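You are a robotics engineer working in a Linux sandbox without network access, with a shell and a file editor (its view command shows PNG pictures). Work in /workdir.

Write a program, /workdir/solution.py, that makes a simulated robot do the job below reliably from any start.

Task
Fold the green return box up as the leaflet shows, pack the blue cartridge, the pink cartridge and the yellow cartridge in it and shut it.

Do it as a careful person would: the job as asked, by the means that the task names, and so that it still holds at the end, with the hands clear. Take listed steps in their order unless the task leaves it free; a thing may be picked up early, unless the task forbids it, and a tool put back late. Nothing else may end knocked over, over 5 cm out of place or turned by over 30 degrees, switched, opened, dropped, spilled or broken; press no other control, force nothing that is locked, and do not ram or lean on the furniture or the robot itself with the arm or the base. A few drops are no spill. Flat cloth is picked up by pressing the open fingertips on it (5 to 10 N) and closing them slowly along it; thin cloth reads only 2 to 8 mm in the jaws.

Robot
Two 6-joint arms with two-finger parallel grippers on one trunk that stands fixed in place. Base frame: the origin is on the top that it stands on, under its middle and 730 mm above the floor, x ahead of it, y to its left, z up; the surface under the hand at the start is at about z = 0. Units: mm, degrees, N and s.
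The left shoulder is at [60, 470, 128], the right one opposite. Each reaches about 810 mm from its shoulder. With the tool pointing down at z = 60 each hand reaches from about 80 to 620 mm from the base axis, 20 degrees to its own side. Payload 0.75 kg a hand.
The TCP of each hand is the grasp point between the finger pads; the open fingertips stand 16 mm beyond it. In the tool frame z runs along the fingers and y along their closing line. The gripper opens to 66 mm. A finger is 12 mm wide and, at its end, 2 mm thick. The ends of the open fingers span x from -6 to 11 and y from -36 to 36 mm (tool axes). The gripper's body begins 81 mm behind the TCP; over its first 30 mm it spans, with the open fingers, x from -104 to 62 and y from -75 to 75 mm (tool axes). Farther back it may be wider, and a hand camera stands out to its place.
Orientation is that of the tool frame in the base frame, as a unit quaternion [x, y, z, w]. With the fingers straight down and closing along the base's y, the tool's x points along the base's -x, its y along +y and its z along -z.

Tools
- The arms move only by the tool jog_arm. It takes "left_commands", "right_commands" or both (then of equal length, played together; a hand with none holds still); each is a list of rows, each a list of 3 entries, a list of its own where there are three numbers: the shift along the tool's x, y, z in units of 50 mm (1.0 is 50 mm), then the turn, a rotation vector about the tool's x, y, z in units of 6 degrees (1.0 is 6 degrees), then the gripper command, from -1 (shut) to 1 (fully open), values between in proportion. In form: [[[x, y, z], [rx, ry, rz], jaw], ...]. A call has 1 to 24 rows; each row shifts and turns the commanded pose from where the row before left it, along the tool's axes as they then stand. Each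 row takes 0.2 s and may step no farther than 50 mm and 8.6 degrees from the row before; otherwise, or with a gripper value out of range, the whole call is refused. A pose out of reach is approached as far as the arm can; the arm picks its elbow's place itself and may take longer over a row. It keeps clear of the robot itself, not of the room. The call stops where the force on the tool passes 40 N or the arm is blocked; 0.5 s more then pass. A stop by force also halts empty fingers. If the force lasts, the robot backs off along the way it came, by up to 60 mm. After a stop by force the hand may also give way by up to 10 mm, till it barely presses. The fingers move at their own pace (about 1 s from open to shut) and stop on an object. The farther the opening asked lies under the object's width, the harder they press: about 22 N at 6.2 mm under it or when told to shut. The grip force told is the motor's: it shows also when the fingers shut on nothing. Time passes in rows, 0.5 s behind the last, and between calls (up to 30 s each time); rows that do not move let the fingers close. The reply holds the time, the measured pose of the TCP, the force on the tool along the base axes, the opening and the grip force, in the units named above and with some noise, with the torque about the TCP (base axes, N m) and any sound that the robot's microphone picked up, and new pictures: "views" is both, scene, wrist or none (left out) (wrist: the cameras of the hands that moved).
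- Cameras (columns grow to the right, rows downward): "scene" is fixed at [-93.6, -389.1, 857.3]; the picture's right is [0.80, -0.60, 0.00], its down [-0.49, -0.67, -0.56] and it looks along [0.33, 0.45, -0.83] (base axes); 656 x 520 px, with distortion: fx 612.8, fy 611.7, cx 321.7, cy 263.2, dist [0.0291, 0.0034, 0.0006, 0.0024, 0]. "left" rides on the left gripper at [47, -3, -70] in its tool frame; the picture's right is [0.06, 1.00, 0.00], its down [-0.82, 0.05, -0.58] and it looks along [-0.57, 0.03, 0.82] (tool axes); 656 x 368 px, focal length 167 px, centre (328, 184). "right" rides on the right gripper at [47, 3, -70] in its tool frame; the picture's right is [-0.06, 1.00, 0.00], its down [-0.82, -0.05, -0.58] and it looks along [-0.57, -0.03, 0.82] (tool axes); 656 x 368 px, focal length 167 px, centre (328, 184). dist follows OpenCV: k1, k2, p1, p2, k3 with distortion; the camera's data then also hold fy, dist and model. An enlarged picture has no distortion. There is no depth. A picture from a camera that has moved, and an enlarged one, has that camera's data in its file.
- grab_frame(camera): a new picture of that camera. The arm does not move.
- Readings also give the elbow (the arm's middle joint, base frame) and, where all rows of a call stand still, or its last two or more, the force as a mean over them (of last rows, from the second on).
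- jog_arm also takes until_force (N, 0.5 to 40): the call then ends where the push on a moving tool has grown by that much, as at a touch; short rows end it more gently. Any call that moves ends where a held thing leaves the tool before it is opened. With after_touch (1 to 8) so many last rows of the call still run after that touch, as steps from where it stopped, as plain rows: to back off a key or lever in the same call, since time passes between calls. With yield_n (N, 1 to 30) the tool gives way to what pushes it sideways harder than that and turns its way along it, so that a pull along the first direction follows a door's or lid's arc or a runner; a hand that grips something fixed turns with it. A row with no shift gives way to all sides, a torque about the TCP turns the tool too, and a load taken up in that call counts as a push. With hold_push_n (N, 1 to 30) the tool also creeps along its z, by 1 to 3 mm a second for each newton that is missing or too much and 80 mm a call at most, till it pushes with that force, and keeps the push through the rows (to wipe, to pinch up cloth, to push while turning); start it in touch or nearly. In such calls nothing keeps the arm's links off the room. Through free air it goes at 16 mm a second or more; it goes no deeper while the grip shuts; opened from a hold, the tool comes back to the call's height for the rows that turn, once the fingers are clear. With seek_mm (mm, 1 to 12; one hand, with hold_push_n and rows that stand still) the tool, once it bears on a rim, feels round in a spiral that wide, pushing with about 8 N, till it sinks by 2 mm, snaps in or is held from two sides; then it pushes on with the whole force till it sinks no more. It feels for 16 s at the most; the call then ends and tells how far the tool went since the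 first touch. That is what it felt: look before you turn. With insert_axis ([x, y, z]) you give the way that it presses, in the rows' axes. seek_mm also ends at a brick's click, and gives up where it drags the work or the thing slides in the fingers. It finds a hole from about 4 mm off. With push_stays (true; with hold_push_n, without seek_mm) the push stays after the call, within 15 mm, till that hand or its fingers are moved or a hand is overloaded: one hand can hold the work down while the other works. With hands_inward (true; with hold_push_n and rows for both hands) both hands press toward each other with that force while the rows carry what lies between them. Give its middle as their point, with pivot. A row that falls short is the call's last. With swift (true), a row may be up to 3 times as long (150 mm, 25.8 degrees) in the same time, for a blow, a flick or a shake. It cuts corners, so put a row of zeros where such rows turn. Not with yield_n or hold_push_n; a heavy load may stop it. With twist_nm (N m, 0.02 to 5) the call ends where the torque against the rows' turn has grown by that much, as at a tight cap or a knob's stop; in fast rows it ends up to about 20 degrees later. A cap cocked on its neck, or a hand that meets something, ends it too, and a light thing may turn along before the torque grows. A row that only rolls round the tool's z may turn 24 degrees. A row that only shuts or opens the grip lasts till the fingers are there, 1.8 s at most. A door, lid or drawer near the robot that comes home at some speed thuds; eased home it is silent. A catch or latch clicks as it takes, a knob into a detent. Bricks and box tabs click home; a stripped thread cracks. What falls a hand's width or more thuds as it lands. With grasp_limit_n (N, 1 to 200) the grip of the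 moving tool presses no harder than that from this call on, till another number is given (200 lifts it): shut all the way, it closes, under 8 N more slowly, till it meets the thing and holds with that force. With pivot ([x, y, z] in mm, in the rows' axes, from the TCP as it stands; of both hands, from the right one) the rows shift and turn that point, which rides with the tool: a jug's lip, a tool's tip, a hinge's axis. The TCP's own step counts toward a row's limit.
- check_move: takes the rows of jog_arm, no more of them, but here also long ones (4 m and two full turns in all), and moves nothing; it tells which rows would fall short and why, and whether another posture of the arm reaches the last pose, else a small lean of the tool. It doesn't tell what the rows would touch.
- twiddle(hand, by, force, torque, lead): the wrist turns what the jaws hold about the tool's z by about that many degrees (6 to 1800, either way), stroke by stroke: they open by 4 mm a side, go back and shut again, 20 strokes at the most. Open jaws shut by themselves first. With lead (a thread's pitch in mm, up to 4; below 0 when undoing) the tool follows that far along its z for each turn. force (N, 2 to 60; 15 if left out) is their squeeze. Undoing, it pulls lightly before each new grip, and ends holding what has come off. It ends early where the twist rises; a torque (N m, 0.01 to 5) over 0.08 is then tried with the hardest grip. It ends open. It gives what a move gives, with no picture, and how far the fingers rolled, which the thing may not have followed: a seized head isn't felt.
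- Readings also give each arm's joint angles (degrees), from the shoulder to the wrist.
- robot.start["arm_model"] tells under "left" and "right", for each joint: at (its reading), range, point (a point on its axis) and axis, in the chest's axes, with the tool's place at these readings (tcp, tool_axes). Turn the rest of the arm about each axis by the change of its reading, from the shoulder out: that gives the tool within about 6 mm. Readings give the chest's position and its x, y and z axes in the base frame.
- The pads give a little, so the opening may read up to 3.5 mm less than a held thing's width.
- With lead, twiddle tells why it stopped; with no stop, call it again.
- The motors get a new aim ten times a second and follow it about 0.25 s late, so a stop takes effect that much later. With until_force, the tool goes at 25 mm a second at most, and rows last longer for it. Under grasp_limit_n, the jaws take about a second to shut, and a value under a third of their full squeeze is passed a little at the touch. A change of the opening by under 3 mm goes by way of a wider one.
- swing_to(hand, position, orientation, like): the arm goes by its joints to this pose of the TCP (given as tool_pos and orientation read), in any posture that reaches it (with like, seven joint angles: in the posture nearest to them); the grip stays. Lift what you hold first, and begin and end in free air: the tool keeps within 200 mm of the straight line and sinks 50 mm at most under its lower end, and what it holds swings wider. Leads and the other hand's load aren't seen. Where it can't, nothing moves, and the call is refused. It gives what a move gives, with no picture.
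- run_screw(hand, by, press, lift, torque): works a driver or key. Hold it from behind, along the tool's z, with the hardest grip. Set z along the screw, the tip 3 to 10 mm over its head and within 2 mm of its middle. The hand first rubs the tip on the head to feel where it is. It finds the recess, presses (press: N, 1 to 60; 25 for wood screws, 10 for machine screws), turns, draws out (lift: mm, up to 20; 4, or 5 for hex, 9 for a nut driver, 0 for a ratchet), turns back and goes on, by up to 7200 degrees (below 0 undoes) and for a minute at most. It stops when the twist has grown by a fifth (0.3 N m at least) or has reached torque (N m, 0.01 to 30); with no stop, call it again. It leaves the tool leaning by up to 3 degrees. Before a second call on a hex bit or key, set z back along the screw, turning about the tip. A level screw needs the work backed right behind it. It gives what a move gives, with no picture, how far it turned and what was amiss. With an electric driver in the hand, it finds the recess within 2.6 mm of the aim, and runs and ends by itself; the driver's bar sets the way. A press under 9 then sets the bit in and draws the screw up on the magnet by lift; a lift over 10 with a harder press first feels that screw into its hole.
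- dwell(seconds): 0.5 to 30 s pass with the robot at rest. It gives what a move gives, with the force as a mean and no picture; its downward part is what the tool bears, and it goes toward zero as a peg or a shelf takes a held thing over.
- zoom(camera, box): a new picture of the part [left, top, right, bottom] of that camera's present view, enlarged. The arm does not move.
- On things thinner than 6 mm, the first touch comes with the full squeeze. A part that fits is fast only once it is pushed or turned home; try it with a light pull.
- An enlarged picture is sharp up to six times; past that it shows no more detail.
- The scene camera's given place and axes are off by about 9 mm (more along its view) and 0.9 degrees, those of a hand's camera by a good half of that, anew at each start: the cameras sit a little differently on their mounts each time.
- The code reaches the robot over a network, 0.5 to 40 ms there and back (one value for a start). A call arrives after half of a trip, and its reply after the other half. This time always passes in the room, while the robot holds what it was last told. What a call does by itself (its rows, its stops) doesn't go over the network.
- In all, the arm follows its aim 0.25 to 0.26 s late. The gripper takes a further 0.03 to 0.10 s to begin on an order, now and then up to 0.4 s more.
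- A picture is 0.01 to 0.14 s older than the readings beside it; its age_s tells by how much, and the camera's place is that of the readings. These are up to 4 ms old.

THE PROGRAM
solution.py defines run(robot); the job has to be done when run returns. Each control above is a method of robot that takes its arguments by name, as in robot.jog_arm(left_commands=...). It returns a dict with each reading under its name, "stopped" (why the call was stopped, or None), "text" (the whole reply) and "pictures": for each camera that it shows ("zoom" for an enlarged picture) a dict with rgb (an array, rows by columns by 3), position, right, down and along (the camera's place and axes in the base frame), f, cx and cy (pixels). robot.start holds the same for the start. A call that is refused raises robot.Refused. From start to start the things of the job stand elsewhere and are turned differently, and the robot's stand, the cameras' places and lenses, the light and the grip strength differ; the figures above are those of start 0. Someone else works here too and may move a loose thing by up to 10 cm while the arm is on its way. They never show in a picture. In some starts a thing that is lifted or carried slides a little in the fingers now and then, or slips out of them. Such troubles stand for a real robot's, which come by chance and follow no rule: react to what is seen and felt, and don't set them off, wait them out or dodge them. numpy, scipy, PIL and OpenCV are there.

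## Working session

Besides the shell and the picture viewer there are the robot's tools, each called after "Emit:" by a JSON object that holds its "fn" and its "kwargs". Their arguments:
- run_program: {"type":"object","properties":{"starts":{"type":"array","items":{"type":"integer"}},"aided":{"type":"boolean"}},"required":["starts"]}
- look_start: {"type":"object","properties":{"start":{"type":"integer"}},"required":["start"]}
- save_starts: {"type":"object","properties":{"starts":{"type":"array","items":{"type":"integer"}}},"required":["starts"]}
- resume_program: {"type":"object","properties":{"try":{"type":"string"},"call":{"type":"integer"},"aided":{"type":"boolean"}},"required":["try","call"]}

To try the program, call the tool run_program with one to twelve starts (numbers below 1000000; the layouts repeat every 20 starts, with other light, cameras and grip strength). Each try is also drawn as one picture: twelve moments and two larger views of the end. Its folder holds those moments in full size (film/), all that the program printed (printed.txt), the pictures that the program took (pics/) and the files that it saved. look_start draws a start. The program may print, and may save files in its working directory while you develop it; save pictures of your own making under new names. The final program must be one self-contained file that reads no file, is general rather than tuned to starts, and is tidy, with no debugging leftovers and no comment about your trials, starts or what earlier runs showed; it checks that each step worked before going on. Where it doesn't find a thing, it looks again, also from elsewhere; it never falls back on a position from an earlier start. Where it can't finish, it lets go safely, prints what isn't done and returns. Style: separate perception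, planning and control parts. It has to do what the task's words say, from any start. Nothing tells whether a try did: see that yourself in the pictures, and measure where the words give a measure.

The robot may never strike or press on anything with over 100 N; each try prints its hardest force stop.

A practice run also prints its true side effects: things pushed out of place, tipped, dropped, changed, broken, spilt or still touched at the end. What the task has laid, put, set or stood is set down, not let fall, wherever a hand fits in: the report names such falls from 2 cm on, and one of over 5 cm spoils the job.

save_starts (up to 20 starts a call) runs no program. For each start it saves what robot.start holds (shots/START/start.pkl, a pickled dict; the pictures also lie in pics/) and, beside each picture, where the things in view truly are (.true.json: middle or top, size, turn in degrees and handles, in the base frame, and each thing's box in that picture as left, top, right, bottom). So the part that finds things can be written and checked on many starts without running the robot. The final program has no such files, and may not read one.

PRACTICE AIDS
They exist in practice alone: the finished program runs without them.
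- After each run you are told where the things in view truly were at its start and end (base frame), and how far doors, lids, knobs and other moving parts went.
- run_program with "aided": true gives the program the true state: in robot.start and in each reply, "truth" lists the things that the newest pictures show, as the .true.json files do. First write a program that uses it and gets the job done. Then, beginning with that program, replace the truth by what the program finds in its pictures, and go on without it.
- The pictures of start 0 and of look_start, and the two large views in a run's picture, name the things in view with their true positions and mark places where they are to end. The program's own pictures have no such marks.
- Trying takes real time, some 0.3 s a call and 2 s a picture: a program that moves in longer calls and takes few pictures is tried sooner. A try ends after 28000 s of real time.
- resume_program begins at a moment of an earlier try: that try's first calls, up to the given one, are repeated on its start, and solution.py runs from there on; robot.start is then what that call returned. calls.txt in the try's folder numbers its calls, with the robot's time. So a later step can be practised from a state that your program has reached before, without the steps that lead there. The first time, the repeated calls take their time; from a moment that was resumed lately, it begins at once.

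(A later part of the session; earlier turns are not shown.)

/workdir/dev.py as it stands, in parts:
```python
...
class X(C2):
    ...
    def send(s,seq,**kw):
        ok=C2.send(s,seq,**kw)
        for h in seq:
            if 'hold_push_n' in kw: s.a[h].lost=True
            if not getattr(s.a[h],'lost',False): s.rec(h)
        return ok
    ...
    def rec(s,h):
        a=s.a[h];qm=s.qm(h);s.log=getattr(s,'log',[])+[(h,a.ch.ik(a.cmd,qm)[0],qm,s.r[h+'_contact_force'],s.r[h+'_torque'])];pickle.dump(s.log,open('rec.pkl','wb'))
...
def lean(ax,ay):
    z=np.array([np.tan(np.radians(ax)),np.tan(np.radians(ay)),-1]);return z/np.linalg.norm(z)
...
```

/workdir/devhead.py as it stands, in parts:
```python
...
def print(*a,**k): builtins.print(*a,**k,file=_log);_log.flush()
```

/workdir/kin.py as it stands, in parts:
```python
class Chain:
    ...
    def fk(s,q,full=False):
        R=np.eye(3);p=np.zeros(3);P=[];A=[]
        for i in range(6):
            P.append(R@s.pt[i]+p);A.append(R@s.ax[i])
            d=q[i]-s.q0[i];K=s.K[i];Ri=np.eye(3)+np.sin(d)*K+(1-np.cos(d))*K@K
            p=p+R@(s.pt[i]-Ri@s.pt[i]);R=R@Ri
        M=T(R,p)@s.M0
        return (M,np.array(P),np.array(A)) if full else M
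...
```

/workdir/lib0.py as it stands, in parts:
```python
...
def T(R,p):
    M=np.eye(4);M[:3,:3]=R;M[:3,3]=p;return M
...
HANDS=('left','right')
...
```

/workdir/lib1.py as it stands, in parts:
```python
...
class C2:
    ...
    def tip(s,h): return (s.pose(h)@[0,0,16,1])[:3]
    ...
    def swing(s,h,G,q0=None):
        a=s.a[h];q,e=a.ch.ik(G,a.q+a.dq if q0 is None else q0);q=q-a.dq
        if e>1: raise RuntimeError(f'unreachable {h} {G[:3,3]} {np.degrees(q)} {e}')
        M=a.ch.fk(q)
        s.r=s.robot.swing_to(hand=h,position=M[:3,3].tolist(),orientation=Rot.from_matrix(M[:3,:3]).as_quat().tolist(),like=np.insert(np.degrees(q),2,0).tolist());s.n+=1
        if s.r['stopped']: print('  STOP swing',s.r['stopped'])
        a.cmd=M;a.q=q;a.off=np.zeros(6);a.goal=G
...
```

```bash
cd /workdir && cat > t6.py <<'E'
from lib0 import *
import sys
exec(open('kin.py').read())
np.set_printoptions(precision=2,floatmode='fixed',sign=' ')
st=pickle.load(open('shots/13/start.pkl','rb'))
D=pickle.load(open(sys.argv[1]+'/rec.pkl','rb'))
for b in range(0,len(D),19):
  j=(0,1,2,4)[b//19%4];o=[]
  for h,qc,qm,F,Tq in D[b:b+19]:
    ch=Chain(st,h);M,P,A=ch.fk(qm,True)
    tau=np.cross(A,(M[:3,3]-P)/1000)@np.array(F)+A@np.array(Tq)
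    o.append((np.degrees(qm-D[b+18][1])[j],np.degrees(qc-qm)[j],-tau[j],*np.degrees(qc-qm)[[1,2]]))
  print('joint',j+1,np.degrees(qm).round());print(np.array(o).T[:3]); print(np.array(o)[[0,9,18],3:].ravel())
E
python t6.py $(./last)
```

```text
joint 1 [ 43.00  39.00  66.00  18.00  95.00 -50.00]
[[-1.27 -2.06 -2.08 -1.86 -1.26 -0.83 -0.19  0.15  0.77  1.08  1.73  1.72  1.39  0.89  0.53 -0.21 -0.60 -1.16 -0.14]
 [-0.23 -0.44  0.08  0.36  0.26  0.33  0.19  0.35  0.23  0.42  0.27 -0.22 -0.39 -0.39 -0.53 -0.29 -0.40 -0.34  0.14]
 [-0.77 -0.38  0.45  0.00  0.05  0.24  0.23  0.06  0.76  0.12  0.52 -0.57 -0.32  0.34 -0.01 -0.25  0.03  0.56  0.09]]
[-1.01 -0.27 -1.07 -0.43 -0.97 -0.86]
joint 2 [ 43.00  39.00  66.00  18.00  95.00 -49.00]
[[ 0.68 -0.68 -0.62 -0.62 -0.68 -0.27  0.35  0.96  1.60  1.92  2.34  2.38  2.37  2.36  2.06  1.48  0.93  0.29  0.26]
 [-2.18 -1.82 -1.38 -0.88 -0.32 -0.23 -0.35 -0.46 -0.60 -0.42 -0.34 -0.88 -1.37 -1.86 -2.06 -1.98 -1.93 -1.79 -0.26]
 [-1.79 -0.91 -0.73  0.47  0.33  0.50  0.09 -0.17 -0.25  0.14  0.38 -0.07 -0.30 -0.21 -1.29 -0.54 -0.51  0.14  0.95]]
[-2.18 -0.70 -0.42 -0.65 -0.26 -0.70]
joint 3 [ 43.00  39.00  65.00  18.00  95.00 -49.00]
[[-0.84 -2.14 -1.85 -1.41 -0.98 -0.70 -0.16  0.33  1.16  1.58  2.50  2.41  1.66  1.39  0.78  0.43 -0.03 -0.42  0.29]
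 [-0.66 -0.36 -0.15 -0.09 -0.02  0.20  0.16  0.17 -0.16 -0.08 -0.50 -0.91 -0.66 -0.89 -0.78 -0.93 -0.97 -1.08 -0.29]
 [-2.25 -2.65  1.28  0.86 -0.37  0.97  0.72  0.69 -0.70  1.47 -0.12 -2.08 -2.15 -1.50 -2.17 -1.79 -1.98 -0.68  1.91]]
[-0.57 -0.66 -0.83 -0.08 -0.87 -0.29]
joint 5 [ 43.00  39.00  65.00  18.00  95.00 -49.00]
[[-1.38 -2.10 -2.07 -1.80 -1.36 -0.74 -0.39  0.45  0.45  0.87  1.57  1.56  0.86  1.01 -0.04 -0.31 -0.60 -1.23 -0.01]
 [-0.12 -0.40  0.07  0.30  0.36  0.24  0.39  0.05  0.55  0.63  0.43 -0.06  0.14 -0.51  0.04 -0.19 -0.40 -0.27  0.01]
 [-0.58 -0.93 -0.14  0.15 -0.30  0.69  0.75 -1.01 -0.24  0.67  0.33 -0.85 -0.69 -1.57 -0.69 -0.23 -0.95 -0.61 -0.01]]
[-0.84 -0.41 -0.89 -0.45 -1.04 -0.13]
joint 1 [ 62.00  -1.00 124.00   1.00  59.00  61.00]
[[-1.16 -2.03 -2.03 -1.91 -1.33 -0.68 -0.40  0.20  0.98  1.08  1.81  1.81  1.52  0.84  0.45  0.07 -0.42 -0.77  0.06]
 [-0.34 -0.47  0.03  0.41  0.33  0.18  0.40  0.30  0.02  0.42  0.19 -0.31 -0.52 -0.34 -0.45 -0.57 -0.58 -0.73 -0.06]
 [-0.23 -0.01 -0.22  0.16  0.00 -0.10  0.68  0.31  0.12  0.43  0.35 -0.18 -0.25 -0.05 -0.11  0.14 -0.23 -0.02  0.29]]
[-1.07 -0.11 -0.94 -0.27 -0.88 -0.29]
joint 2 [ 62.00  -2.00 124.00   1.00  59.00  61.00]
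[[-0.54 -1.46 -1.40 -1.42 -0.90 -0.30  0.22  0.85  1.09  1.62  2.06  2.06  2.03  1.57  1.13  0.71  0.10 -0.27 -0.00]
 [-0.96 -1.04 -0.60 -0.08 -0.10 -0.20 -0.22 -0.35 -0.09 -0.13 -0.06 -0.56 -1.03 -1.07 -1.13 -1.21 -1.10 -1.22  0.00]
 [-0.09  0.04 -0.09  0.60  0.17  0.11  0.00  0.02  0.10  0.39  0.60 -0.57 -0.88 -0.69 -0.65 -0.91 -0.39 -0.90  0.16]]
[-0.96 -0.29 -0.13 -0.50  0.00 -0.47]
joint 3 [ 62.00  -2.00 123.00   1.00  59.00  61.00]
[[-0.67 -1.73 -1.76 -1.60 -0.84 -0.61  0.25  0.45  1.11  1.47  1.84  1.90  1.47  1.14  0.62  0.16 -0.34 -0.78 -0.02]
 [-0.83 -0.77 -0.24  0.10 -0.16  0.11 -0.25  0.05 -0.11  0.03  0.16 -0.40 -0.47 -0.64 -0.62 -0.66 -0.66 -0.72  0.02]
 [-1.64 -1.94  0.09  0.61  0.83  0.77  1.00  0.61  1.25  1.11  1.40 -1.80 -1.73 -1.53 -1.55 -1.49 -1.80 -1.75  1.70]]
[-0.35 -0.83 -0.47  0.03 -0.62  0.02]
joint 5 [ 62.00  -2.00 124.00   1.00  59.00  61.00]
[[-1.40 -2.34 -2.12 -1.78 -1.03 -0.80  0.08  0.08  1.15  1.53  1.68  1.66  1.06  1.09  0.46 -0.26 -0.79 -0.78 -0.26]
 [-0.10 -0.16  0.12  0.28  0.03  0.30 -0.08  0.42 -0.15 -0.03  0.32 -0.16 -0.06 -0.59 -0.46 -0.24 -0.21 -0.72  0.26]
 [ 0.49  0.41  0.69  0.33  0.30  0.46 -0.04  0.49 -0.06 -0.08  0.77 -0.27  0.20 -0.92 -0.21 -0.08 -0.04 -0.72  0.44]]
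[-0.60 -0.04 -0.59 -0.29 -0.61 -0.27]
```

```bash
cd /workdir
cat > e3.py <<'E'
def run(robot):
    c=C2(robot);rng=np.random.default_rng(1);D=[]
    for k in range(9):
        q0={}
        for h,sg in(('left',1),('right',-1)):
            p=[[250,130,190],[150,220,170],[200,110,170]][k%3];z=[lean(0,-20*sg),lean(25,0),lean(-25,-10*sg)][k//3]
            if k%3==2: z=lean(0,0);p=[200,130,170+k*10]
            c.swing(h,tip([p[0],p[1]*sg,p[2]],z,[0,1,0] if k%2 else [sg,0.3,0]));q0[h]=c.a[h].q.copy()
        sg0=np.ones(6)
        for i in range(5):
            sg0=-sg0 if i%2 else rng.choice([-1,1],6)
            seq={h:[c.a[h].ch.fk(q0[h]+np.radians(sg0*t)) for t in(0,-1.5,0,0.8,1.5)] for h in HANDS}
            c.send(seq)
            for h in HANDS: D.append((h,q0[h]+np.radians(sg0*1.5),c.qm(h),sg0))
    pickle.dump(({k:v for k,v in robot.start.items() if k!='pictures'},D),open('fr.pkl','wb'))
E
./mk e3.py
```

```text
(no output)
```

Emit:
{"fn": "run_program", "kwargs": {"starts": [13,4,1007]}}

```text
start 13: the program ran to its end; ended at 98 s after 63 calls; force stops 0; side effects: none; picture: runs/023_start13/film.png
truly, at the start (base frame, mm): green return box middle [295.0, 174.0, 2.0], turned -7.0 degrees; blue cartridge middle [189.0, -112.0, 8.0], turned 153.0 degrees; green return box inside top [295.0, 176.0, 3.0], turned -7.0 degrees; pink cartridge middle [448.0, -62.0, 8.0], turned 85.0 degrees; yellow cartridge middle [424.0, -152.0, 8.0], turned 16.0 degrees; green return box right side middle [404.0, 160.0, 2.0], turned to -0.0 degrees (shut 90.0, open 0.0); green return box right front ear middle [393.0, 73.0, 2.0], turned to -0.0 degrees (shut 90.0, open 0.0); green return box right back ear middle [415.0, 247.0, 2.0],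 turned to 0.0 degrees (shut 90.0, open 0.0); green return box front wall middle [283.0, 84.0, 2.0], turned to -0.0 degrees (shut 90.0, open 0.0); green return box back wall middle [306.0, 264.0, 2.0], turned to -0.0 degrees (shut 90.0, open 0.0); green return box wall top middle [279.0, 52.0, 2.0], turned to -0.0 degrees (shut 90.0, open 0.0); green return box inner wall middle [275.0, 20.0, 2.0], turned to -0.0 degrees (shut 90.0, open 0.0); green return box right lid wing middle [414.0, 340.0, 2.0], turned to 0.0 degrees (shut 90.0, open 0.0); green return box lid middle [316.0, 349.0, 2.0], turned to -0.0 degrees (shut 90.0, open 0.0); leaflet middle [598.0, 319.0, 133.0], turned -88.0 degrees; green return box left side middle [185.0, 187.0, 2.0], turned to -0.0 degrees (shut 90.0, open 0.0)
truly, at the end (base frame, mm): green return box middle [295.0, 174.0, 2.0], turned -7.0 degrees; blue cartridge middle [189.0, -112.0, 8.0], turned 153.0 degrees; green return box inside top [295.0, 176.0, 3.0], turned -7.0 degrees; pink cartridge middle [448.0, -62.0, 8.0], turned 85.0 degrees; yellow cartridge middle [424.0, -152.0, 8.0], turned 16.0 degrees; green return box left front ear middle [174.0, 100.0, 2.0], turned to -0.0 degrees (shut 90.0, open 0.0); green return box left side middle [185.0, 187.0, 2.0], turned to -0.0 degrees (shut 90.0, open 0.0); green return box front wall middle [283.0, 84.0, 2.0], turned to -0.0 degrees (shut 90.0, open 0.0); green return box wall top middle [279.0, 52.0, 2.0], turned to -0.0 degrees (shut 90.0, open 0.0); green return box inner wall middle [275.0, 20.0, 2.0], turned to -0.0 degrees (shut 90.0, open 0.0); green return box left back ear middle [196.0, 274.0, 2.0], turned to 0.0 degrees (shut 90.0, open 0.0); green return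 box back wall middle [306.0, 264.0, 2.0], turned to -0.0 degrees (shut 90.0, open 0.0); green return box right front ear middle [393.0, 73.0, 2.0], turned to -0.0 degrees (shut 90.0, open 0.0); green return box right side middle [404.0, 160.0, 2.0], turned to -0.0 degrees (shut 90.0, open 0.0); green return box left lid wing middle [219.0, 364.0, 2.0], turned to 0.0 degrees (shut 90.0, open 0.0); green return box right back ear middle [415.0, 247.0, 2.0], turned to 0.0 degrees (shut 90.0, open 0.0)
truly, parts that move: green return box right side turns from 90 (shut) to 0 (open) degrees: -0 at the start, -0 to -0 on the way, -0 at the end; green return box right front ear turns from 90 (shut) to 0 (open) degrees: -0 at the start, -0 to -0 on the way, -0 at the end; green return box right back ear turns from 90 (shut) to 0 (open) degrees: 0 at the start, 0 to 0 on the way, 0 at the end; green return box front wall turns from 90 (shut) to 0 (open) degrees: -0 at the start, -0 to -0 on the way, -0 at the end; green return box back wall turns from 90 (shut) to 0 (open) degrees: -0 at the start, -0 to -0 on the way, -0 at the end; green return box wall top turns from 90 (shut) to 0 (open) degrees: -0 at the start, -0 to -0 on the way, -0 at the end; green return box inner wall turns from 90 (shut) to 0 (open) degrees: -0 at the start, -0 to -0 on the way, -0 at the end; green return box right lid wing turns from 90 (shut) to 0 (open) degrees: 0 at the start, 0 to 0 on the way, 0 at the end

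start 4: the program ran to its end; ended at 98 s after 63 calls; force stops 0; side effects: none; picture: runs/023_start4/film.png
truly, at the start (base frame, mm): green return box middle [269.0, 260.0, 2.0], turned -24.0 degrees; blue cartridge middle [314.0, -14.0, 8.0], turned 104.0 degrees; green return box inside top [270.0, 262.0, 3.0], turned -24.0 degrees; pink cartridge middle [138.0, 5.0, 8.0], turned -15.0 degrees; yellow cartridge middle [293.0, -169.0, 8.0], turned 165.0 degrees; green return box right back ear middle [406.0, 294.0, 2.0], turned to 0.0 degrees (shut 90.0, open 0.0); green return box right lid wing middle [432.0, 383.0, 2.0], turned to 0.0 degrees (shut 90.0, open 0.0); green return box back wall middle [306.0, 343.0, 2.0], turned to -0.0 degrees (shut 90.0, open 0.0); green return box lid middle [342.0, 421.0, 2.0], turned to -0.0 degrees (shut 90.0, open 0.0); green return box right side middle [370.0, 214.0, 2.0], turned to -0.0 degrees (shut 90.0, open 0.0); green return box right front ear middle [333.0, 135.0, 2.0], turned to -0.0 degrees (shut 90.0, open 0.0); green return box lid flap middle [375.0, 494.0, 2.0], turned to -0.0 degrees (shut 90.0, open 0.0); leaflet middle [588.0, 192.0, 133.0], turned -92.0 degrees; green return box inner wall middle [205.0, 119.0, 2.0], turned to -0.0 degrees (shut 90.0, open 0.0); green return box left lid wing middle [254.0, 464.0, 2.0], turned to 0.0 degrees (shut 90.0, open 0.0); green return box left back ear middle [204.0, 385.0, 2.0], turned to 0.0 degrees (shut 90.0, open 0.0)
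truly, at the end (base frame, mm): green return box middle [269.0, 260.0, 2.0], turned -24.0 degrees; blue cartridge middle [314.0, -14.0, 8.0], turned 104.0 degrees; green return box inside top [270.0, 262.0, 3.0], turned -24.0 degrees; pink cartridge middle [138.0, 5.0, 8.0], turned -15.0 degrees; yellow cartridge middle [293.0, -169.0, 8.0], turned 165.0 degrees; green return box inner wall middle [205.0, 119.0, 2.0], turned to -0.0 degrees (shut 90.0, open 0.0); green return box wall top middle [218.0, 148.0, 2.0], turned to -0.0 degrees (shut 90.0, open 0.0); green return box front wall middle [231.0, 177.0, 2.0], turned to -0.0 degrees (shut 90.0, open 0.0); green return box left front ear middle [132.0, 226.0, 2.0], turned to -0.0 degrees (shut 90.0, open 0.0); green return box right front ear middle [333.0, 135.0, 2.0], turned to -0.0 degrees (shut 90.0, open 0.0); green return box left side middle [168.0, 306.0, 2.0], turned to -0.0 degrees (shut 90.0, open 0.0); green return box right side middle [370.0, 214.0, 2.0], turned to -0.0 degrees (shut 90.0, open 0.0); green return box back wall middle [306.0, 343.0, 2.0], turned to -0.0 degrees (shut 90.0, open 0.0); green return box left back ear middle [204.0, 385.0, 2.0], turned to 0.0 degrees (shut 90.0, open 0.0); green return box right back ear middle [406.0, 294.0, 2.0], turned to 0.0 degrees (shut 90.0, open 0.0); green return box lid middle [342.0, 421.0, 2.0], turned to -0.0 degrees (shut 90.0, open 0.0)
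truly, parts that move: green return box right back ear turns from 90 (shut) to 0 (open) degrees: 0 at the start, 0 to 0 on the way, 0 at the end; green return box right lid wing turns from 90 (shut) to 0 (open) degrees: 0 at the start, 0 to 0 on the way, 0 at the end; green return box back wall turns from 90 (shut) to 0 (open) degrees: -0 at the start, -0 to -0 on the way, -0 at the end; green return box lid turns from 90 (shut) to 0 (open) degrees: -0 at the start, -0 to -0 on the way, -0 at the end; green return box right side turns from 90 (shut) to 0 (open) degrees: -0 at the start, -0 to -0 on the way, -0 at the end; green return box right front ear turns from 90 (shut) to 0 (open) degrees: -0 at the start, -0 to -0 on the way, -0 at the end; green return box lid flap turns from 90 (shut) to 0 (open) degrees: -0 at the start, -0 to -0 on the way, -0 at the end; green return box inner wall turns from 90 (shut) to 0 (open) degrees: -0 at the start, -0 to -0 on the way, -0 at the end

start 1007: the program ran to its end; ended at 100 s after 63 calls; force stops 0; side effects: none; picture: runs/023_start1007/film.png
truly, at the start (base frame, mm): green return box middle [170.0, 201.0, 2.0], turned 1.0 degrees; blue cartridge middle [228.0, -38.0, 8.0], turned -15.0 degrees; green return box inside top [170.0, 203.0, 3.0], turned 1.0 degrees; pink cartridge middle [249.0, -237.0, 8.0], turned -133.0 degrees; yellow cartridge middle [379.0, -103.0, 8.0], turned -108.0 degrees; green return box right side middle [281.0, 203.0, 2.0], turned to -0.0 degrees (shut 90.0, open 0.0); green return box right front ear middle [282.0, 116.0, 2.0], turned to -0.0 degrees (shut 90.0, open 0.0); green return box inner wall middle [173.0, 46.0, 2.0], turned to -0.0 degrees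 (shut 90.0, open 0.0); green return box right back ear middle [279.0, 291.0, 2.0], turned to 0.0 degrees (shut 90.0, open 0.0); green return box wall top middle [173.0, 78.0, 2.0], turned to -0.0 degrees (shut 90.0, open 0.0); green return box front wall middle [172.0, 110.0, 2.0], turned to -0.0 degrees (shut 90.0, open 0.0); leaflet middle [568.0, 192.0, 133.0], turned -91.0 degrees; green return box back wall middle [168.0, 292.0, 2.0], turned to -0.0 degrees (shut 90.0, open 0.0); green return box right lid wing middle [264.0, 382.0, 2.0], turned to 0.0 degrees (shut 90.0, open 0.0); green return box left side middle [59.0, 199.0, 2.0], turned to -0.0 degrees (shut 90.0, open 0.0); green return box left front ear middle [61.0, 111.0, 2.0], turned to -0.0 degrees (shut 90.0, open 0.0)
truly, at the end (base frame, mm): green return box middle [170.0, 201.0, 2.0], turned 1.0 degrees; blue cartridge middle [228.0, -38.0, 8.0], turned -15.0 degrees; green return box inside top [170.0, 203.0, 3.0], turned 1.0 degrees; pink cartridge middle [249.0, -237.0, 8.0], turned -133.0 degrees; yellow cartridge middle [379.0, -103.0, 8.0], turned -108.0 degrees; green return box front wall middle [172.0, 110.0, 2.0], turned to -0.0 degrees (shut 90.0, open 0.0); green return box wall top middle [173.0, 78.0, 2.0], turned to -0.0 degrees (shut 90.0, open 0.0); green return box inner wall middle [173.0, 46.0, 2.0], turned to -0.0 degrees (shut 90.0, open 0.0); green return box right front ear middle [282.0, 116.0, 2.0], turned to -0.0 degrees (shut 90.0, open 0.0); green return box left front ear middle [61.0, 111.0, 2.0], turned to -0.0 degrees (shut 90.0, open 0.0); green return box right side middle [281.0, 203.0, 2.0], turned to -0.0 degrees (shut 90.0, open 0.0); green return box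 left side middle [59.0, 199.0, 2.0], turned to -0.0 degrees (shut 90.0, open 0.0); green return box back wall middle [168.0, 292.0, 2.0], turned to -0.0 degrees (shut 90.0, open 0.0); green return box right back ear middle [279.0, 291.0, 2.0], turned to 0.0 degrees (shut 90.0, open 0.0); green return box left back ear middle [58.0, 286.0, 2.0], turned to 0.0 degrees (shut 90.0, open 0.0); green return box lid middle [166.0, 377.0, 2.0], turned to -0.0 degrees (shut 90.0, open 0.0)
truly, parts that move: green return box right side turns from 90 (shut) to 0 (open) degrees: -0 at the start, -0 to -0 on the way, -0 at the end; green return box right front ear turns from 90 (shut) to 0 (open) degrees: -0 at the start, -0 to -0 on the way, -0 at the end; green return box inner wall turns from 90 (shut) to 0 (open) degrees: -0 at the start, -0 to -0 on the way, -0 at the end; green return box right back ear turns from 90 (shut) to 0 (open) degrees: 0 at the start, 0 to 0 on the way, 0 at the end; green return box wall top turns from 90 (shut) to 0 (open) degrees: -0 at the start, -0 to -0 on the way, -0 at the end; green return box front wall turns from 90 (shut) to 0 (open) degrees: -0 at the start, -0 to -0 on the way, -0 at the end; green return box back wall turns from 90 (shut) to 0 (open) degrees: -0 at the start, -0 to -0 on the way, -0 at the end; green return box right lid wing turns from 90 (shut) to 0 (open) degrees: 0 at the start, 0 to 0 on the way, 0 at the end
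```

```bash
cd /workdir && cat > t7.py <<'E'
from lib0 import *
import sys,glob
exec(open('kin.py').read())
np.set_printoptions(precision=2,floatmode='fixed',sign=' ')
def grav(ch,q):
    M,P,A=ch.fk(q,True)
    ms=[(1,0.8,(P[1]+P[2])/2),(2,0.32,(P[2]+P[3])/2),(3,0.41,(P[3]+P[4])/2),(4,0.12,(P[4]+P[5])/2),(5,0.6,(M@[-15,0,-100,1])[:3])]
    t=np.zeros(6)
    for k,m,c in ms:
        for j in range(k+1): t[j]+=A[j]@np.cross((c-P[j])/1000,[0,0,-9.81*m])
    return t
for f in sorted(glob.glob('runs/*/fr.pkl')):
  st,D=pickle.load(open(f,'rb'));print(f,open(f[:-6]+'log.txt').read()[:200])
  for h in HANDS:
    ch=Chain(st,h);d=[x for x in D if x[0]==h]
    E=np.degrees([x[1]-x[2] for x in d]);G=np.array([grav(ch,x[2]) for x in d]);S=np.array([x[3] for x in d]);o=''
    for j in range(6):
        X=np.c_[np.ones(len(d)),G[:,j],S[:,j],S[:,j]*np.abs(G[:,j])]
        w=np.linalg.solve(X.T@X+np.diag([.5,.02,.02,.02]),X.T@E[:,j]);o+=f' j{j+1}{w} {np.std(X@w-E[:,j]):.2f}'
    print(h[0],o)
print(G.min(0),G.max(0))
E
python t7.py
```

```text
runs/023_start1007/fr.pkl 
l  j1[ 0.00  0.00  0.24  0.00] 0.19 j2[-0.09 -0.14  0.20  0.08] 0.14 j3[ 0.07 -0.20  0.01  0.14] 0.22 j4[ 0.08 -0.87  0.22 -0.11] 0.13 j5[ 0.03 -0.01  0.18 -0.09] 0.18 j6[ 0.02 -1.32  0.32  0.62] 0.24
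r  j1[-0.04  0.00  0.29  0.00] 0.19 j2[ 0.10 -0.19  0.10  0.10] 0.13 j3[-0.06 -0.14 -0.24  0.20] 0.20 j4[ 0.05 -0.86  0.10  0.28] 0.12 j5[ 0.01 -0.89  0.10  0.38] 0.19 j6[-0.06 -1.71  0.32 -0.02] 0.24
runs/023_start13/fr.pkl 
l  j1[ 0.03  0.00  0.35  0.00] 0.18 j2[-0.03 -0.16  0.32  0.05] 0.18 j3[ 0.08 -0.19 -0.89  0.40] 0.27 j4[-0.02 -0.73  0.18 -0.22] 0.12 j5[ 0.02 -0.28  0.14  0.44] 0.18 j6[ 0.07 -1.08  0.40  1.25] 0.21
r  j1[ 0.02  0.00  0.40  0.00] 0.18 j2[-0.08 -0.16  0.29  0.06] 0.15 j3[ 0.06 -0.17  1.34 -0.23] 0.23 j4[ 0.02 -0.64  0.15  0.21] 0.11 j5[-0.03 -0.48  0.19 -0.45] 0.22 j6[-0.01 -0.20  0.29  0.67] 0.26
runs/023_start4/fr.pkl 
l  j1[ 0.03  0.00  0.31  0.00] 0.17 j2[-0.08 -0.15  0.22  0.07] 0.16 j3[-0.05 -0.16  1.65 -0.35] 0.24 j4[ 0.03 -0.81  0.20 -0.02] 0.13 j5[ 0.01 -0.03  0.20 -0.27] 0.22 j6[ 0.01 -1.45  0.26  0.13] 0.20
r  j1[-0.03  0.00  0.23  0.00] 0.20 j2[ 0.12 -0.20  0.29  0.06] 0.18 j3[-0.07 -0.13  1.11 -0.18] 0.25 j4[ 0.06 -0.72  0.19 -0.03] 0.14 j5[-0.08 -0.47  0.12 -0.01] 0.21 j6[-0.02 -1.88  0.33  0.54] 0.26
[ 0.00  1.74  3.23 -0.32 -0.09 -0.04] [ 0.00  5.62  3.68  0.34  0.26  0.04]
```

```bash
cd /workdir
cat > core.py <<'E'
import numpy as np
import cv2
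from scipy.optimize import least_squares
from scipy.spatial import cKDTree
from scipy.spatial.transform import Rotation

HANDS = ('left', 'right')
UP = np.array([0.0, 0.0, 1.0])


class Trouble(Exception):
    """A step could not be done."""


# ---------------------------------------------------------------- geometry

def unit(v):
    v = np.asarray(v, float)
    return v / np.linalg.norm(v)


def sind(a):
    return np.sin(np.radians(a))


def cosd(a):
    return np.cos(np.radians(a))


def rot(vector):
    return cv2.Rodrigues(np.asarray(vector, float))[0]


def rotvec(R):
    return Rotation.from_matrix(R).as_rotvec()


def pose(R=None, p=(0, 0, 0)):
    M = np.eye(4)
    if R is not None:
        M[:3, :3] = R
    M[:3, 3] = p
    return M


def inverse(M):
    return pose(M[:3, :3].T, -M[:3, :3].T @ M[:3, 3])


def apply(M, points):
    return np.asarray(points, float) @ M[:3, :3].T + M[:3, 3]


def shift(x=0.0, y=0.0, z=0.0):
    return pose(None, (x, y, z))


def turn(axis, degrees, about=(0, 0, 0)):
    R = rot(unit(axis) * np.radians(degrees))
    return pose(R, about - R @ np.asarray(about, float))


def planar(x, y, yaw):
    return shift(x, y) @ turn(UP, yaw)


def yaw_of(M):
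    return np.degrees(np.arctan2(M[1, 0], M[0, 0]))


def wrap(degrees, period=360):
    return (degrees + period / 2) % period - period / 2


def between(A, B, s):
    return pose(A[:3, :3] @ rot(s * rotvec(A[:3, :3].T @ B[:3, :3])), A[:3, 3] + s * (B[:3, 3] - A[:3, 3]))


def apart(A, B):
    """Distance (mm) and angle (degrees) between two poses."""
    return np.linalg.norm(A[:3, 3] - B[:3, 3]), np.degrees(np.linalg.norm(rotvec(A[:3, :3].T @ B[:3, :3])))


def nearest_rotation(columns):
    u, _, v = np.linalg.svd(columns)
    return u @ v


TIP = (2.5, 0, 16)


def lean(toward_x, toward_y):
    """A downward direction that leans by these angles toward +x and +y."""
    return unit([np.tan(np.radians(toward_x)), np.tan(np.radians(toward_y)), -1])


def tool(point, along, closing, spot=TIP):
    """The tool pose that puts its `spot` on `point`, with the fingers along `along`."""
    z = unit(along)
    y = unit(closing - z * (z @ closing))
    R = np.stack([np.cross(y, z), y, z], 1)
    return pose(R, point - R @ np.asarray(spot, float))


# ---------------------------------------------------------------- arm model

class Chain:
    """Kinematics of one arm, and how its soft joints trail their command."""
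    USED = [0, 1, 3, 4, 5, 6]
    COMPLIANCE = np.radians([0.62, 0.165, 0.165, 0.78, 0.6, 1.5])
    FRICTION = np.radians([0.30, 0.24, 0.47, 0.18, 0.16, 0.33])
    FRICTION_PER_NM = np.radians([0, 0.07, 0, 0, 0, 0])
    MASSES = np.array([0, 0.8, 0.32, 0.41, 0.12, 0.6])

    def __init__(self, start, hand):
        model = start['arm_model'][hand]
        chest = np.array([0, 0, round(start['chest position'][2])])
        self.at = np.radians(model['at'])[self.USED]
        self.limits = np.radians(model['range'])[self.USED]
        self.points = np.array(model['point'])[self.USED] + chest
        self.axes = np.array([unit(model['axis'][i]) for i in self.USED])
        self.home = pose(nearest_rotation(np.array(model['tool_axes']).T), model['tcp'] + chest)
        self.shoulder = self.points[1]

    def links(self, q):
        """The tool pose and each joint's point and axis."""
        R, p = np.eye(3), np.zeros(3)
        points, axes = np.empty((6, 3)), np.empty((6, 3))
        for i in range(6):
            points[i], axes[i] = R @ self.points[i] + p, R @ self.axes[i]
            step = rot(self.axes[i] * (q[i] - self.at[i]))
            R = R @ step
            p = points[i] - R @ self.points[i]
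        return pose(R, p) @ self.home, points, axes

    def forward(self, q):
        return self.links(q)[0]

    def solve(self, target, q):
        """Joint angles near q for this pose, or None if it is out of reach."""
        q = np.array(q, float)
        for _ in range(40):
            M, points, axes = self.links(q)
            error = np.r_[target[:3, 3] - M[:3, 3], 200 * rotvec(target[:3, :3] @ M[:3, :3].T)]
            if np.abs(error).max() < 0.02:
                return q
            J = np.r_[np.cross(axes, M[:3, 3] - points).T, 200 * axes.T]
            step = np.linalg.solve(J.T @ J + 4 * np.eye(6), J.T @ error)
            q += step * min(1, 0.4 / np.abs(step).max())
        return None

    def posture(self, target):
        """The elbow-up joint angles for this pose, or None."""
        wrist = apply(target, (0, 0, -200)) - self.shoulder
        home = self.points[4] - self.shoulder
        q = np.radians([0, 20, 85, 0, 75, 0])
        q[0] = self.at[0] + self.axes[0, 2] * np.radians(wrap(np.degrees(
            np.arctan2(wrist[1], wrist[0]) - np.arctan2(home[1], home[0]))))
        roll = self.forward(q)[:3, :3].T @ target[:3, :3]
        q[5] = np.arctan2(roll[1, 0] - roll[0, 1], roll[0, 0] + roll[1, 1]) * np.sign(self.axes[5] @ self.home[:3, 2])
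        q = self.solve(target, q)
        if q is None:
            return None
        q[[3, 5]] = np.radians(wrap(np.degrees(q[[3, 5]])))
        return q if self.allows(q) else None

    def allows(self, q, margin=3.0):
        margin = np.radians([margin, margin, margin + 12, margin, margin, margin])
        return q is not None and np.all(q > self.limits[:, 0] + margin) and np.all(q < self.limits[:, 1] - margin)

    def loading(self, q, push):
        """How far the command must lead to bear the weight and push with the fingertips; and the dead band."""
        M, points, axes = self.links(q)
        centres = np.r_[(points[:-1] + points[1:]) / 2, [apply(M, (-15, 0, -100))]]
        weight = np.array([axes[j] @ np.cross(self.MASSES[j:] @ (centres[j:] - points[j]), -9.81e-3 * UP)
                           for j in range(6)])
        torque = np.cross(axes, apply(M, TIP) - points) @ push / 1000 - weight
        return self.COMPLIANCE * torque, self.FRICTION + self.FRICTION_PER_NM * np.abs(torque)


class Arm:
    """What is known of one arm: its calibration, its goal and the command that the robot holds."""

    def __init__(self, start, hand):
        self.hand = hand
        self.chain = Chain(start, hand)
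        self.offsets = np.zeros(6)
        self.opening = 66.0
        self.read(start)
        self.restart()

    def read(self, reply):
        self.reading = pose(Rotation.from_quat(reply[self.hand + '_orientation']).as_matrix(),
                            reply[self.hand + '_tool_pos'])
        joints = np.radians(reply[self.hand + '_joint angles'])[Chain.USED]
        solved = self.chain.solve(self.reading, joints)
        self.measured = joints if solved is None else solved
        self.force = np.array(reply[self.hand + '_contact_force'])
        self.width = reply[self.hand + '_gripper_width']

    def restart(self):
        """Take up the state in which the robot's command is the measured pose."""
        self.command = self.reading
        self.q = self.measured.copy()
        self.aim = self.q.copy()
        self.play = np.zeros(6)
        self.trim = np.zeros(6)
        self.push = np.zeros(3)

    @property
    def goal(self):
        return self.chain.forward(self.q + self.offsets)

    @property
    def actual(self):
        return self.chain.forward(self.measured + self.offsets)

    @property
    def miss(self):
        """From where the fingertips are to where they should be."""
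        return apply(self.goal, TIP) - apply(self.actual, TIP)

    def joints_along(self, poses):
        q, path = self.q + self.offsets, []
        for target in poses:
            q = self.chain.solve(target, q)
            if not self.chain.allows(q):
                raise Trouble(f'the {self.hand} arm cannot reach {np.round(target[:3, 3])}')
            path.append(q - self.offsets)
        return path

    def command_for(self, q, push):
        """Take q as the next goal; the pose to command, with sag, friction and the push allowed for."""
        lead, band = self.chain.loading(q, push)
        self.play = np.clip(self.play + 3 * (q + lead - self.aim) / band, -1, 1)
        self.q, self.aim, self.push = q, q + lead, push
        return self.chain.forward(self.aim + self.play * band + self.trim)


# ---------------------------------------------------------------- control

class Hands:
    """Moves the two arms."""

    def __init__(self, robot):
        self.robot = robot
        self.arms = {hand: Arm(robot.start, hand) for hand in HANDS}
        self.reply = robot.start

    def __getitem__(self, hand):
        return self.arms[hand]

    def take(self, reply):
        self.reply = reply
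        for arm in self.arms.values():
            arm.read(reply)

    def send(self, commands, **options):
        """Play commanded poses; False if the robot cut them short."""
        count = len(next(iter(commands.values())))
        for first in range(0, count, 24):
            rows = {}
            for hand, poses in commands.items():
                arm = self[hand]
                rows[hand + '_commands'] = []
                for M in poses[first:first + 24]:
                    step = inverse(arm.command) @ M
                    rows[hand + '_commands'].append([(step[:3, 3] / 50).tolist(),
                                                     (np.degrees(rotvec(step[:3, :3])) / 6).tolist(),
                                                     float(arm.opening / 33 - 1)])
                    arm.command = M
            self.take(self.robot.jog_arm(**rows, **options))
            if self.reply['stopped'] or 'short' in self.reply['text']:
                print('  CUT', self.reply['stopped'], [l[:200] for l in self.reply['text'].split('\n') if 'short' in l])  # DEV
                for hand in commands:
                    self[hand].restart()
                return False
        return True

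    def follow(self, paths, push=None, **options):
        """Play joint paths of equal length while each hand's push goes over to the one given."""
        commands = {}
        for hand, path in paths.items():
            arm = self[hand]
            before = arm.push
            after = before if push is None or hand not in push else np.asarray(push[hand], float)
            commands[hand] = []
            last = arm.command
            for i, q in enumerate(path):
                M = arm.command_for(q, before + (after - before) * (i + 1) / len(path))
                commands[hand].append((last, M))
                last = M
        rows = {hand: [] for hand in paths}
        for steps in zip(*commands.values()):
            parts = int(max(max(d / 48, a / 8.3) for d, a in (apart(*step) for step in steps))) + 1
            for hand, (A, B) in zip(paths, steps):
                rows[hand] += [between(A, B, (k + 1) / parts) for k in range(parts)]
        return self.send(rows, **options)

    def move(self, step=20, angle=5, rows=1, push=None, free=False, options=None, **ways):
        """Move the hands named in straight lines through their poses; `free` says that nothing is touched."""
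        ways = {hand: [self[hand].goal] + (way if isinstance(way, list) else [way]) for hand, way in ways.items()}
        poses = {hand: [] for hand in ways}
        for legs in zip(*(zip(way[:-1], way[1:]) for way in ways.values())):
            parts = max(rows, int(max(max(d / step, a / angle) for d, a in (apart(*leg) for leg in legs))) + 1)
            for hand, (A, B) in zip(ways, legs):
                poses[hand] += [between(A, B, (k + 1) / parts) for k in range(parts)]
        done = self.follow({hand: self[hand].joints_along(poses[hand]) for hand in ways}, push, **(options or {}))
        if done and free:
            for hand in ways:
                arm = self[hand]
                arm.trim += 0.35 * (arm.q - arm.measured)
        return done

    def swing(self, **targets):
        """Take the hands named to their poses by their joints, through free air."""
        ends = {}
        for hand, target in targets.items():
            q = self[hand].chain.posture(target)
            if q is None:
                raise Trouble(f'the {hand} arm cannot reach {np.round(target[:3, 3])}')
            ends[hand] = q - self[hand].offsets
        pace = np.radians([4, 4, 5, 7, 7, 7.5])
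        parts = int(max(np.abs((q - self[hand].q) / pace).max() for hand, q in ends.items())) + 2
        return self.follow({hand: list(np.linspace(self[hand].q, q, parts + 1)[1:]) for hand, q in ends.items()})

    def settle(self, *hands, within=1.0):
        """Correct what the joints' friction has left, till the fingertips are at their goal."""
        for _ in range(4):
            commands = {}
            for hand in hands:
                arm = self[hand]
                if np.linalg.norm(arm.miss) < within:
                    continue
                error = arm.q - arm.measured
                band = arm.chain.loading(arm.q, arm.push)[1]
                wrong = np.abs(error) > np.radians(0.07)
                same = wrong & (error * arm.play > 0)
                arm.trim += np.where(same, 0.9 * error, 0)
                arm.play = np.where(wrong & ~same, 0.75 * np.sign(error), arm.play)
                commands[hand] = [arm.chain.forward(arm.aim + arm.play * band + arm.trim)] * 2
            if not commands or not self.send(commands):
                return

    def press(self, hand, force, travel=25):
        """Push with this force (base axes) and go on along it till the fingertips bear on something."""
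        arm = self[hand]
        way = unit(force)
        start = apply(arm.goal, TIP)
        for _ in range(8):
            before = apply(arm.actual, TIP)
            if not self.follow({hand: [arm.q] * 3}, {hand: force}):
                return False
            ahead = -arm.miss @ way
            arm.q = arm.joints_along([pose(None, ahead * way) @ arm.goal])[0]
            if abs(ahead) < 0.8 and np.linalg.norm(apply(arm.actual, TIP) - before) < 1.5:
                return True
            if (apply(arm.goal, TIP) - start) @ way > travel:
                break
        return False

    def grip(self, hand, opening, **options):
        arm = self[hand]
        arm.opening = opening
        return self.send({hand: [arm.command] * 2}, **options)
E
cat > dev.py <<'E'
import pickle,builtins
np.set_printoptions(precision=1,suppress=True,linewidth=200)
_log=open('log.txt','w')
def print(*a,**k): builtins.print(*a,**k,file=_log);_log.flush()
class Counted:
    def __init__(s,robot,n): s._r=robot;s.n=n;s.start=robot.start;s.Refused=robot.Refused
    def __getattr__(s,k):
        f=getattr(s._r,k)
        def g(**kw):
            s.n+=1;r=f(**kw)
            o=[l[:150] for l in r.get('text','').split('\n') if 'sound' in l or 'heard' in l or 'click' in l or 'thud' in l]
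            if o: print('  #',s.n,o)
            return r
        return g
def truth_line(r):
    o=[]
    for t in r.get('truth',[]):
        n=t['name']
        if n=='green return box': o.insert(0,f"box{t['centre']} yaw{t['yaw']} tilt{t['tilt']}")
        elif 'now' in t and n.startswith('green'): o.append(''.join(w[0] for w in n[17:].split()).upper()+f"={t['now']:.0f}")
    return '    '+' '.join(o[:1]+sorted(o[1:]))
def boxT(r):
    b=next((t for t in r['truth'] if t['name']=='green return box'),None)
    return None if b is None else planar(b['centre'][0],b['centre'][1],b['yaw'])
def ang(r,name): return next((t['now'] for t in r.get('truth',[]) if t['name']=='green return box '+name),None)
def phases(robot,steps,resume=None,upto=None):
    if resume:
        n,state=pickle.load(open(f'/workdir/runs/{resume[0]}/{resume[1]}.ck','rb'));rb=Counted(robot,n);rb.start={**state['st'],**robot.start};c=X(rb,state)
        steps=steps[[f.__name__ for f in steps].index(resume[1])+1:]
    else: rb=Counted(robot,0);c=X(rb,None)
    for f in steps:
        f(c);pickle.dump((rb.n,c.state()),open(f.__name__+'.ck','wb'));print('CK',f.__name__,rb.n,'t',c.reply['clock'])
        if f.__name__==upto: break
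class X(Hands):
    def __init__(s,robot,state):
        Hands.__init__(s,robot)
        if state:
            s.B=state['B'];s.st=state['st']
            for h in HANDS: s[h].__dict__.update(state['a'][h])
        else:
            s.B=boxT(s.reply);s.st={k:v for k,v in s.reply.items() if k not in('pictures','truth')}
            s['left'].offsets=np.radians([0.28,-0.05,0.11,-1.13,-0.18,1.5]);s['right'].offsets=np.radians([-0.19,0.12,-0.44,-0.08,1.04,-2.5])
    def state(s): return dict(a={h:{k:v for k,v in s[h].__dict__.items() if k!='chain'} for h in HANDS},B=s.B,st=s.st)
    def bt(s,p,z,y,spot=TIP): return s.B@tool(p,z,y,spot)
    def bv(s,v): return s.B[:3,:3]@v
    def see(s,cam='scene',upd=True):
        r=s.robot.grab_frame(camera=cam);print(truth_line(r));B=boxT(r)
        if upd and B is not None: s.B=B
        return r
    def sh(s,tag,h):
        a=s[h];R=s.B[:3,:3].T
        print(tag,h[0],'#%d'%s.robot.n,'tip',apply(inverse(s.B)@a.actual,TIP),'err',-R@a.miss,'F',R@a.force,a.width)
DOWN=[0,0,-1]
E
cat > mk <<'E'
#!/bin/bash
cd /workdir; cat core.py dev.py "$@" > solution.py; python -c "import ast;ast.parse(open('solution.py').read())"
E
cat > e4.py <<'E'
def drag(c):
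    H=lambda B,z:B@tool([0,0,z],DOWN,[0,1,0])
    c.swing(right=tool([200,-250,200],DOWN,[0,1,0]))
    c.move(left=H(c.B,100),free=True);c.sh('above','left');c.move(left=H(c.B,8),free=True,step=10);c.sh('low','left');c.settle('left');c.sh('settled','left')
    print(c.press('left',[0,0,-8]));c.sh('pressed','left')
    for x,y,w in((150,-20,0),(200,60,0),(200,60,0),(200,60,0)):
        c.move(left=planar(x,y,w)@inverse(c.B)@c['left'].goal,step=10,angle=3);c.sh('dragged','left');c.see()
    c.move(left=shift(z=2)@c['left'].actual,push=dict(left=[0,0,0]),rows=3)
    c.move(left=H(c.B,100),free=True);c.sh('up','left');c.see()
def hold(c,x,y=-35):
    H=lambda z:c.bt([x,y,z],lean(0,35),[-1,0,0],(11,0,16))
    c['right'].opening=66
    c.swing(right=H(80));c.move(right=H(20),step=10,free=True);c.move(right=H(7),step=3,free=True);c.settle('right');c.sh('over','right')
    print(c.press('right',[0,0,-15]));c.sh('held','right');c.see()
def rs(c):
    c['left'].opening=0
    c.swing(left=c.bt([130,60,100],lean(-24,0),[1,0,0]))
    hold(c,-20)
    L=lambda x,z,t=24,y=-10,ly=0:c.bt([x,y,z],lean(-t,-ly),[1,0,0])
    def A(t,r,*a,**k): return L(81.5+r*cosd(t)+2*sind(t),1.5+r*sind(t)-2*cosd(t),*a,**k)
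    c.move(left=L(152,30),free=True);c.move(left=L(150,10),free=True,step=5);c.move(left=L(146,4),step=2,free=True);c.settle('left');c.sh('over','left')
    print(c.press('left',[0,0,-2]));c.sh('touch','left');z0=apply(c['left'].actual,TIP)[2]
    c.move(left=L(141,z0),step=2,push=dict(left=c.bv([-5,0,-1.5])));c.sh('edge','left')
    c.move(left=L(140,z0+8),step=2);c.sh('lift','left');c.see(upd=False)
    c.move(left=[A(t,58) for t in (15,20,25,30)],step=3,push=dict(left=c.bv([-2,0,0])));c.sh('lift','left');c.see(upd=False)
    c.move(left=[A(t,52) for t in (35,40,45,50,55,60)],step=5,push=dict(left=[0,0,0]));c.sh('60','left');c.see(upd=False)
    A2=lambda t:A(t,48,35,42,15)
    c.move(left=A(20,70));c.move(left=A(15,48,35,42,15),step=10);c.see(upd=False)
    c.move(left=[A2(t) for t in range(20,121,5)],step=6);c.sh('120','left');c.see(upd=False)
    back=lambda t0:(c.move(left=[A2(t) for t in range(t0,39,-10)],step=10),c.see(upd=False))
    back(110)
    for i in range(2):
        c.move(left=[A2(t) for t in range(50,121,10)],step=10);c.see(upd=False);back(110)
    c.move(left=[A2(t) for t in range(50,121,10)],step=10);c.robot.dwell(seconds=30);c.robot.dwell(seconds=30);c.see(upd=False);back(110)
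    for th in(130,140,150,160):
        c.move(left=[A2(t) for t in range(50,th+1,10)],step=10);c.sh(str(th),'left');c.see(upd=False);back(th-10)
def run(robot): phases(robot,[drag,rs])
E
./mk e4.py; python - <<'E'
exec(open('core.py').read())
import pickle
st=pickle.load(open('shots/13/start.pkl','rb'))
for h in HANDS:
    a=Arm(st,h);print(np.degrees(a.measured).round(),np.degrees(a.chain.posture(a.reading)).round())
    for y in([1,0,0],[-1,0.5,0],[0,-1,0]): 
        q=a.chain.posture(tool([250,0,20],lean(20,0),y));print(None if q is None else np.degrees(q).round())
E
```

```text
[44. 19. 69.  0. 93. 43.] [44. 19. 69.  0. 93. 43.]
[ 76.  33.  81. -22.  62.  -4.]
[ 76.  32.  83. -22.  62. 148.]
[ 76.  33.  82. -22.  62. -94.]
[51. 10. 81.  0. 90. 50.] [51. 10. 81.  0. 90. 50.]
None
[ 76.  33.  81. -22.  62.  24.]
[ 76.  33.  82. -22.  62. -94.]
```

Emit:
{"fn": "run_program", "kwargs": {"starts": [13], "aided": true}}

```text
start 13: the program ran to its end; ended at 160 s after 80 calls; force stops 0; side effects: ink box is still touched; picture: runs/024_start13/film.png
truly, at the start (base frame, mm): green return box middle [295.0, 174.0, 2.0], turned -7.0 degrees; blue cartridge middle [189.0, -112.0, 8.0], turned 153.0 degrees; green return box inside top [295.0, 176.0, 3.0], turned -7.0 degrees; pink cartridge middle [448.0, -62.0, 8.0], turned 85.0 degrees; yellow cartridge middle [424.0, -152.0, 8.0], turned 16.0 degrees; green return box right side middle [404.0, 160.0, 2.0], turned to -0.0 degrees (shut 90.0, open 0.0); green return box right front ear middle [393.0, 73.0, 2.0], turned to -0.0 degrees (shut 90.0, open 0.0); green return box right back ear middle [415.0, 247.0, 2.0], turned to 0.0 degrees (shut 90.0, open 0.0); green return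 box front wall middle [283.0, 84.0, 2.0], turned to -0.0 degrees (shut 90.0, open 0.0); green return box back wall middle [306.0, 264.0, 2.0], turned to -0.0 degrees (shut 90.0, open 0.0); green return box wall top middle [279.0, 52.0, 2.0], turned to -0.0 degrees (shut 90.0, open 0.0); green return box inner wall middle [275.0, 20.0, 2.0], turned to -0.0 degrees (shut 90.0, open 0.0); green return box right lid wing middle [414.0, 340.0, 2.0], turned to 0.0 degrees (shut 90.0, open 0.0); green return box lid middle [316.0, 349.0, 2.0], turned to -0.0 degrees (shut 90.0, open 0.0); leaflet middle [598.0, 319.0, 133.0], turned -88.0 degrees; green return box left side middle [185.0, 187.0, 2.0], turned to -0.0 degrees (shut 90.0, open 0.0)
truly, at the end (base frame, mm): green return box middle [201.0, 62.0, 2.0], turned -4.0 degrees; blue cartridge middle [154.0, -188.0, 8.0], turned 174.0 degrees; green return box inside top [201.0, 63.0, 3.0], turned -4.0 degrees; pink cartridge middle [448.0, -62.0, 8.0], turned 85.0 degrees; yellow cartridge middle [424.0, -152.0, 8.0], turned 16.0 degrees; green return box front wall middle [195.0, -29.0, 2.0], turned to 0.0 degrees (shut 90.0, open 0.0); green return box right side middle [312.0, 54.0, 2.0], turned to 0.0 degrees (shut 90.0, open 0.0); green return box right back ear middle [318.0, 142.0, 2.0], turned to 0.2 degrees (shut 90.0, open 0.0); green return box wall top middle [193.0, -61.0, 2.0], turned to -0.0 degrees (shut 90.0, open 0.0); green return box left side middle [91.0, 69.0, 2.0], turned to 0.1 degrees (shut 90.0, open 0.0); green return box left front ear middle [85.0, -18.0, 2.0], turned to 0.1 degrees (shut 90.0, open 0.0); green return box inner wall middle [191.0, -93.0, 2.0], turned to -0.0 degrees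 (shut 90.0, open 0.0); green return box back wall middle [207.0, 152.0, 2.0], turned to 0.0 degrees (shut 90.0, open 0.0); green return box right front ear middle [306.0, -33.0, 2.0], turned to 0.1 degrees (shut 90.0, open 0.0); green return box right lid wing middle [311.0, 234.0, 2.0], turned to 0.0 degrees (shut 90.0, open 0.0); green return box left back ear middle [97.0, 157.0, 2.0], turned to 0.1 degrees (shut 90.0, open 0.0)
truly, parts that move: green return box right side turns from 90 (shut) to 0 (open) degrees: -0 at the start, -0 to 0.1 on the way, 0 at the end; green return box right front ear turns from 90 (shut) to 0 (open) degrees: -0 at the start, -0 to 0.1 on the way, 0.1 at the end; green return box right back ear turns from 90 (shut) to 0 (open) degrees: 0 at the start, 0 to 0.2 on the way, 0.2 at the end; green return box front wall turns from 90 (shut) to 0 (open) degrees: -0 at the start, -0 to -0 on the way, 0 at the end; green return box back wall turns from 90 (shut) to 0 (open) degrees: -0 at the start, -0.1 to -0 on the way, 0 at the end; green return box wall top turns from 90 (shut) to 0 (open) degrees: -0 at the start, -0 to -0 on the way, -0 at the end; green return box inner wall turns from 90 (shut) to 0 (open) degrees: -0 at the start, -0 to -0 on the way, -0 at the end; green return box right lid wing turns from 90 (shut) to 0 (open) degrees: 0 at the start, 0 to 0.1 on the way, 0 at the end
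```

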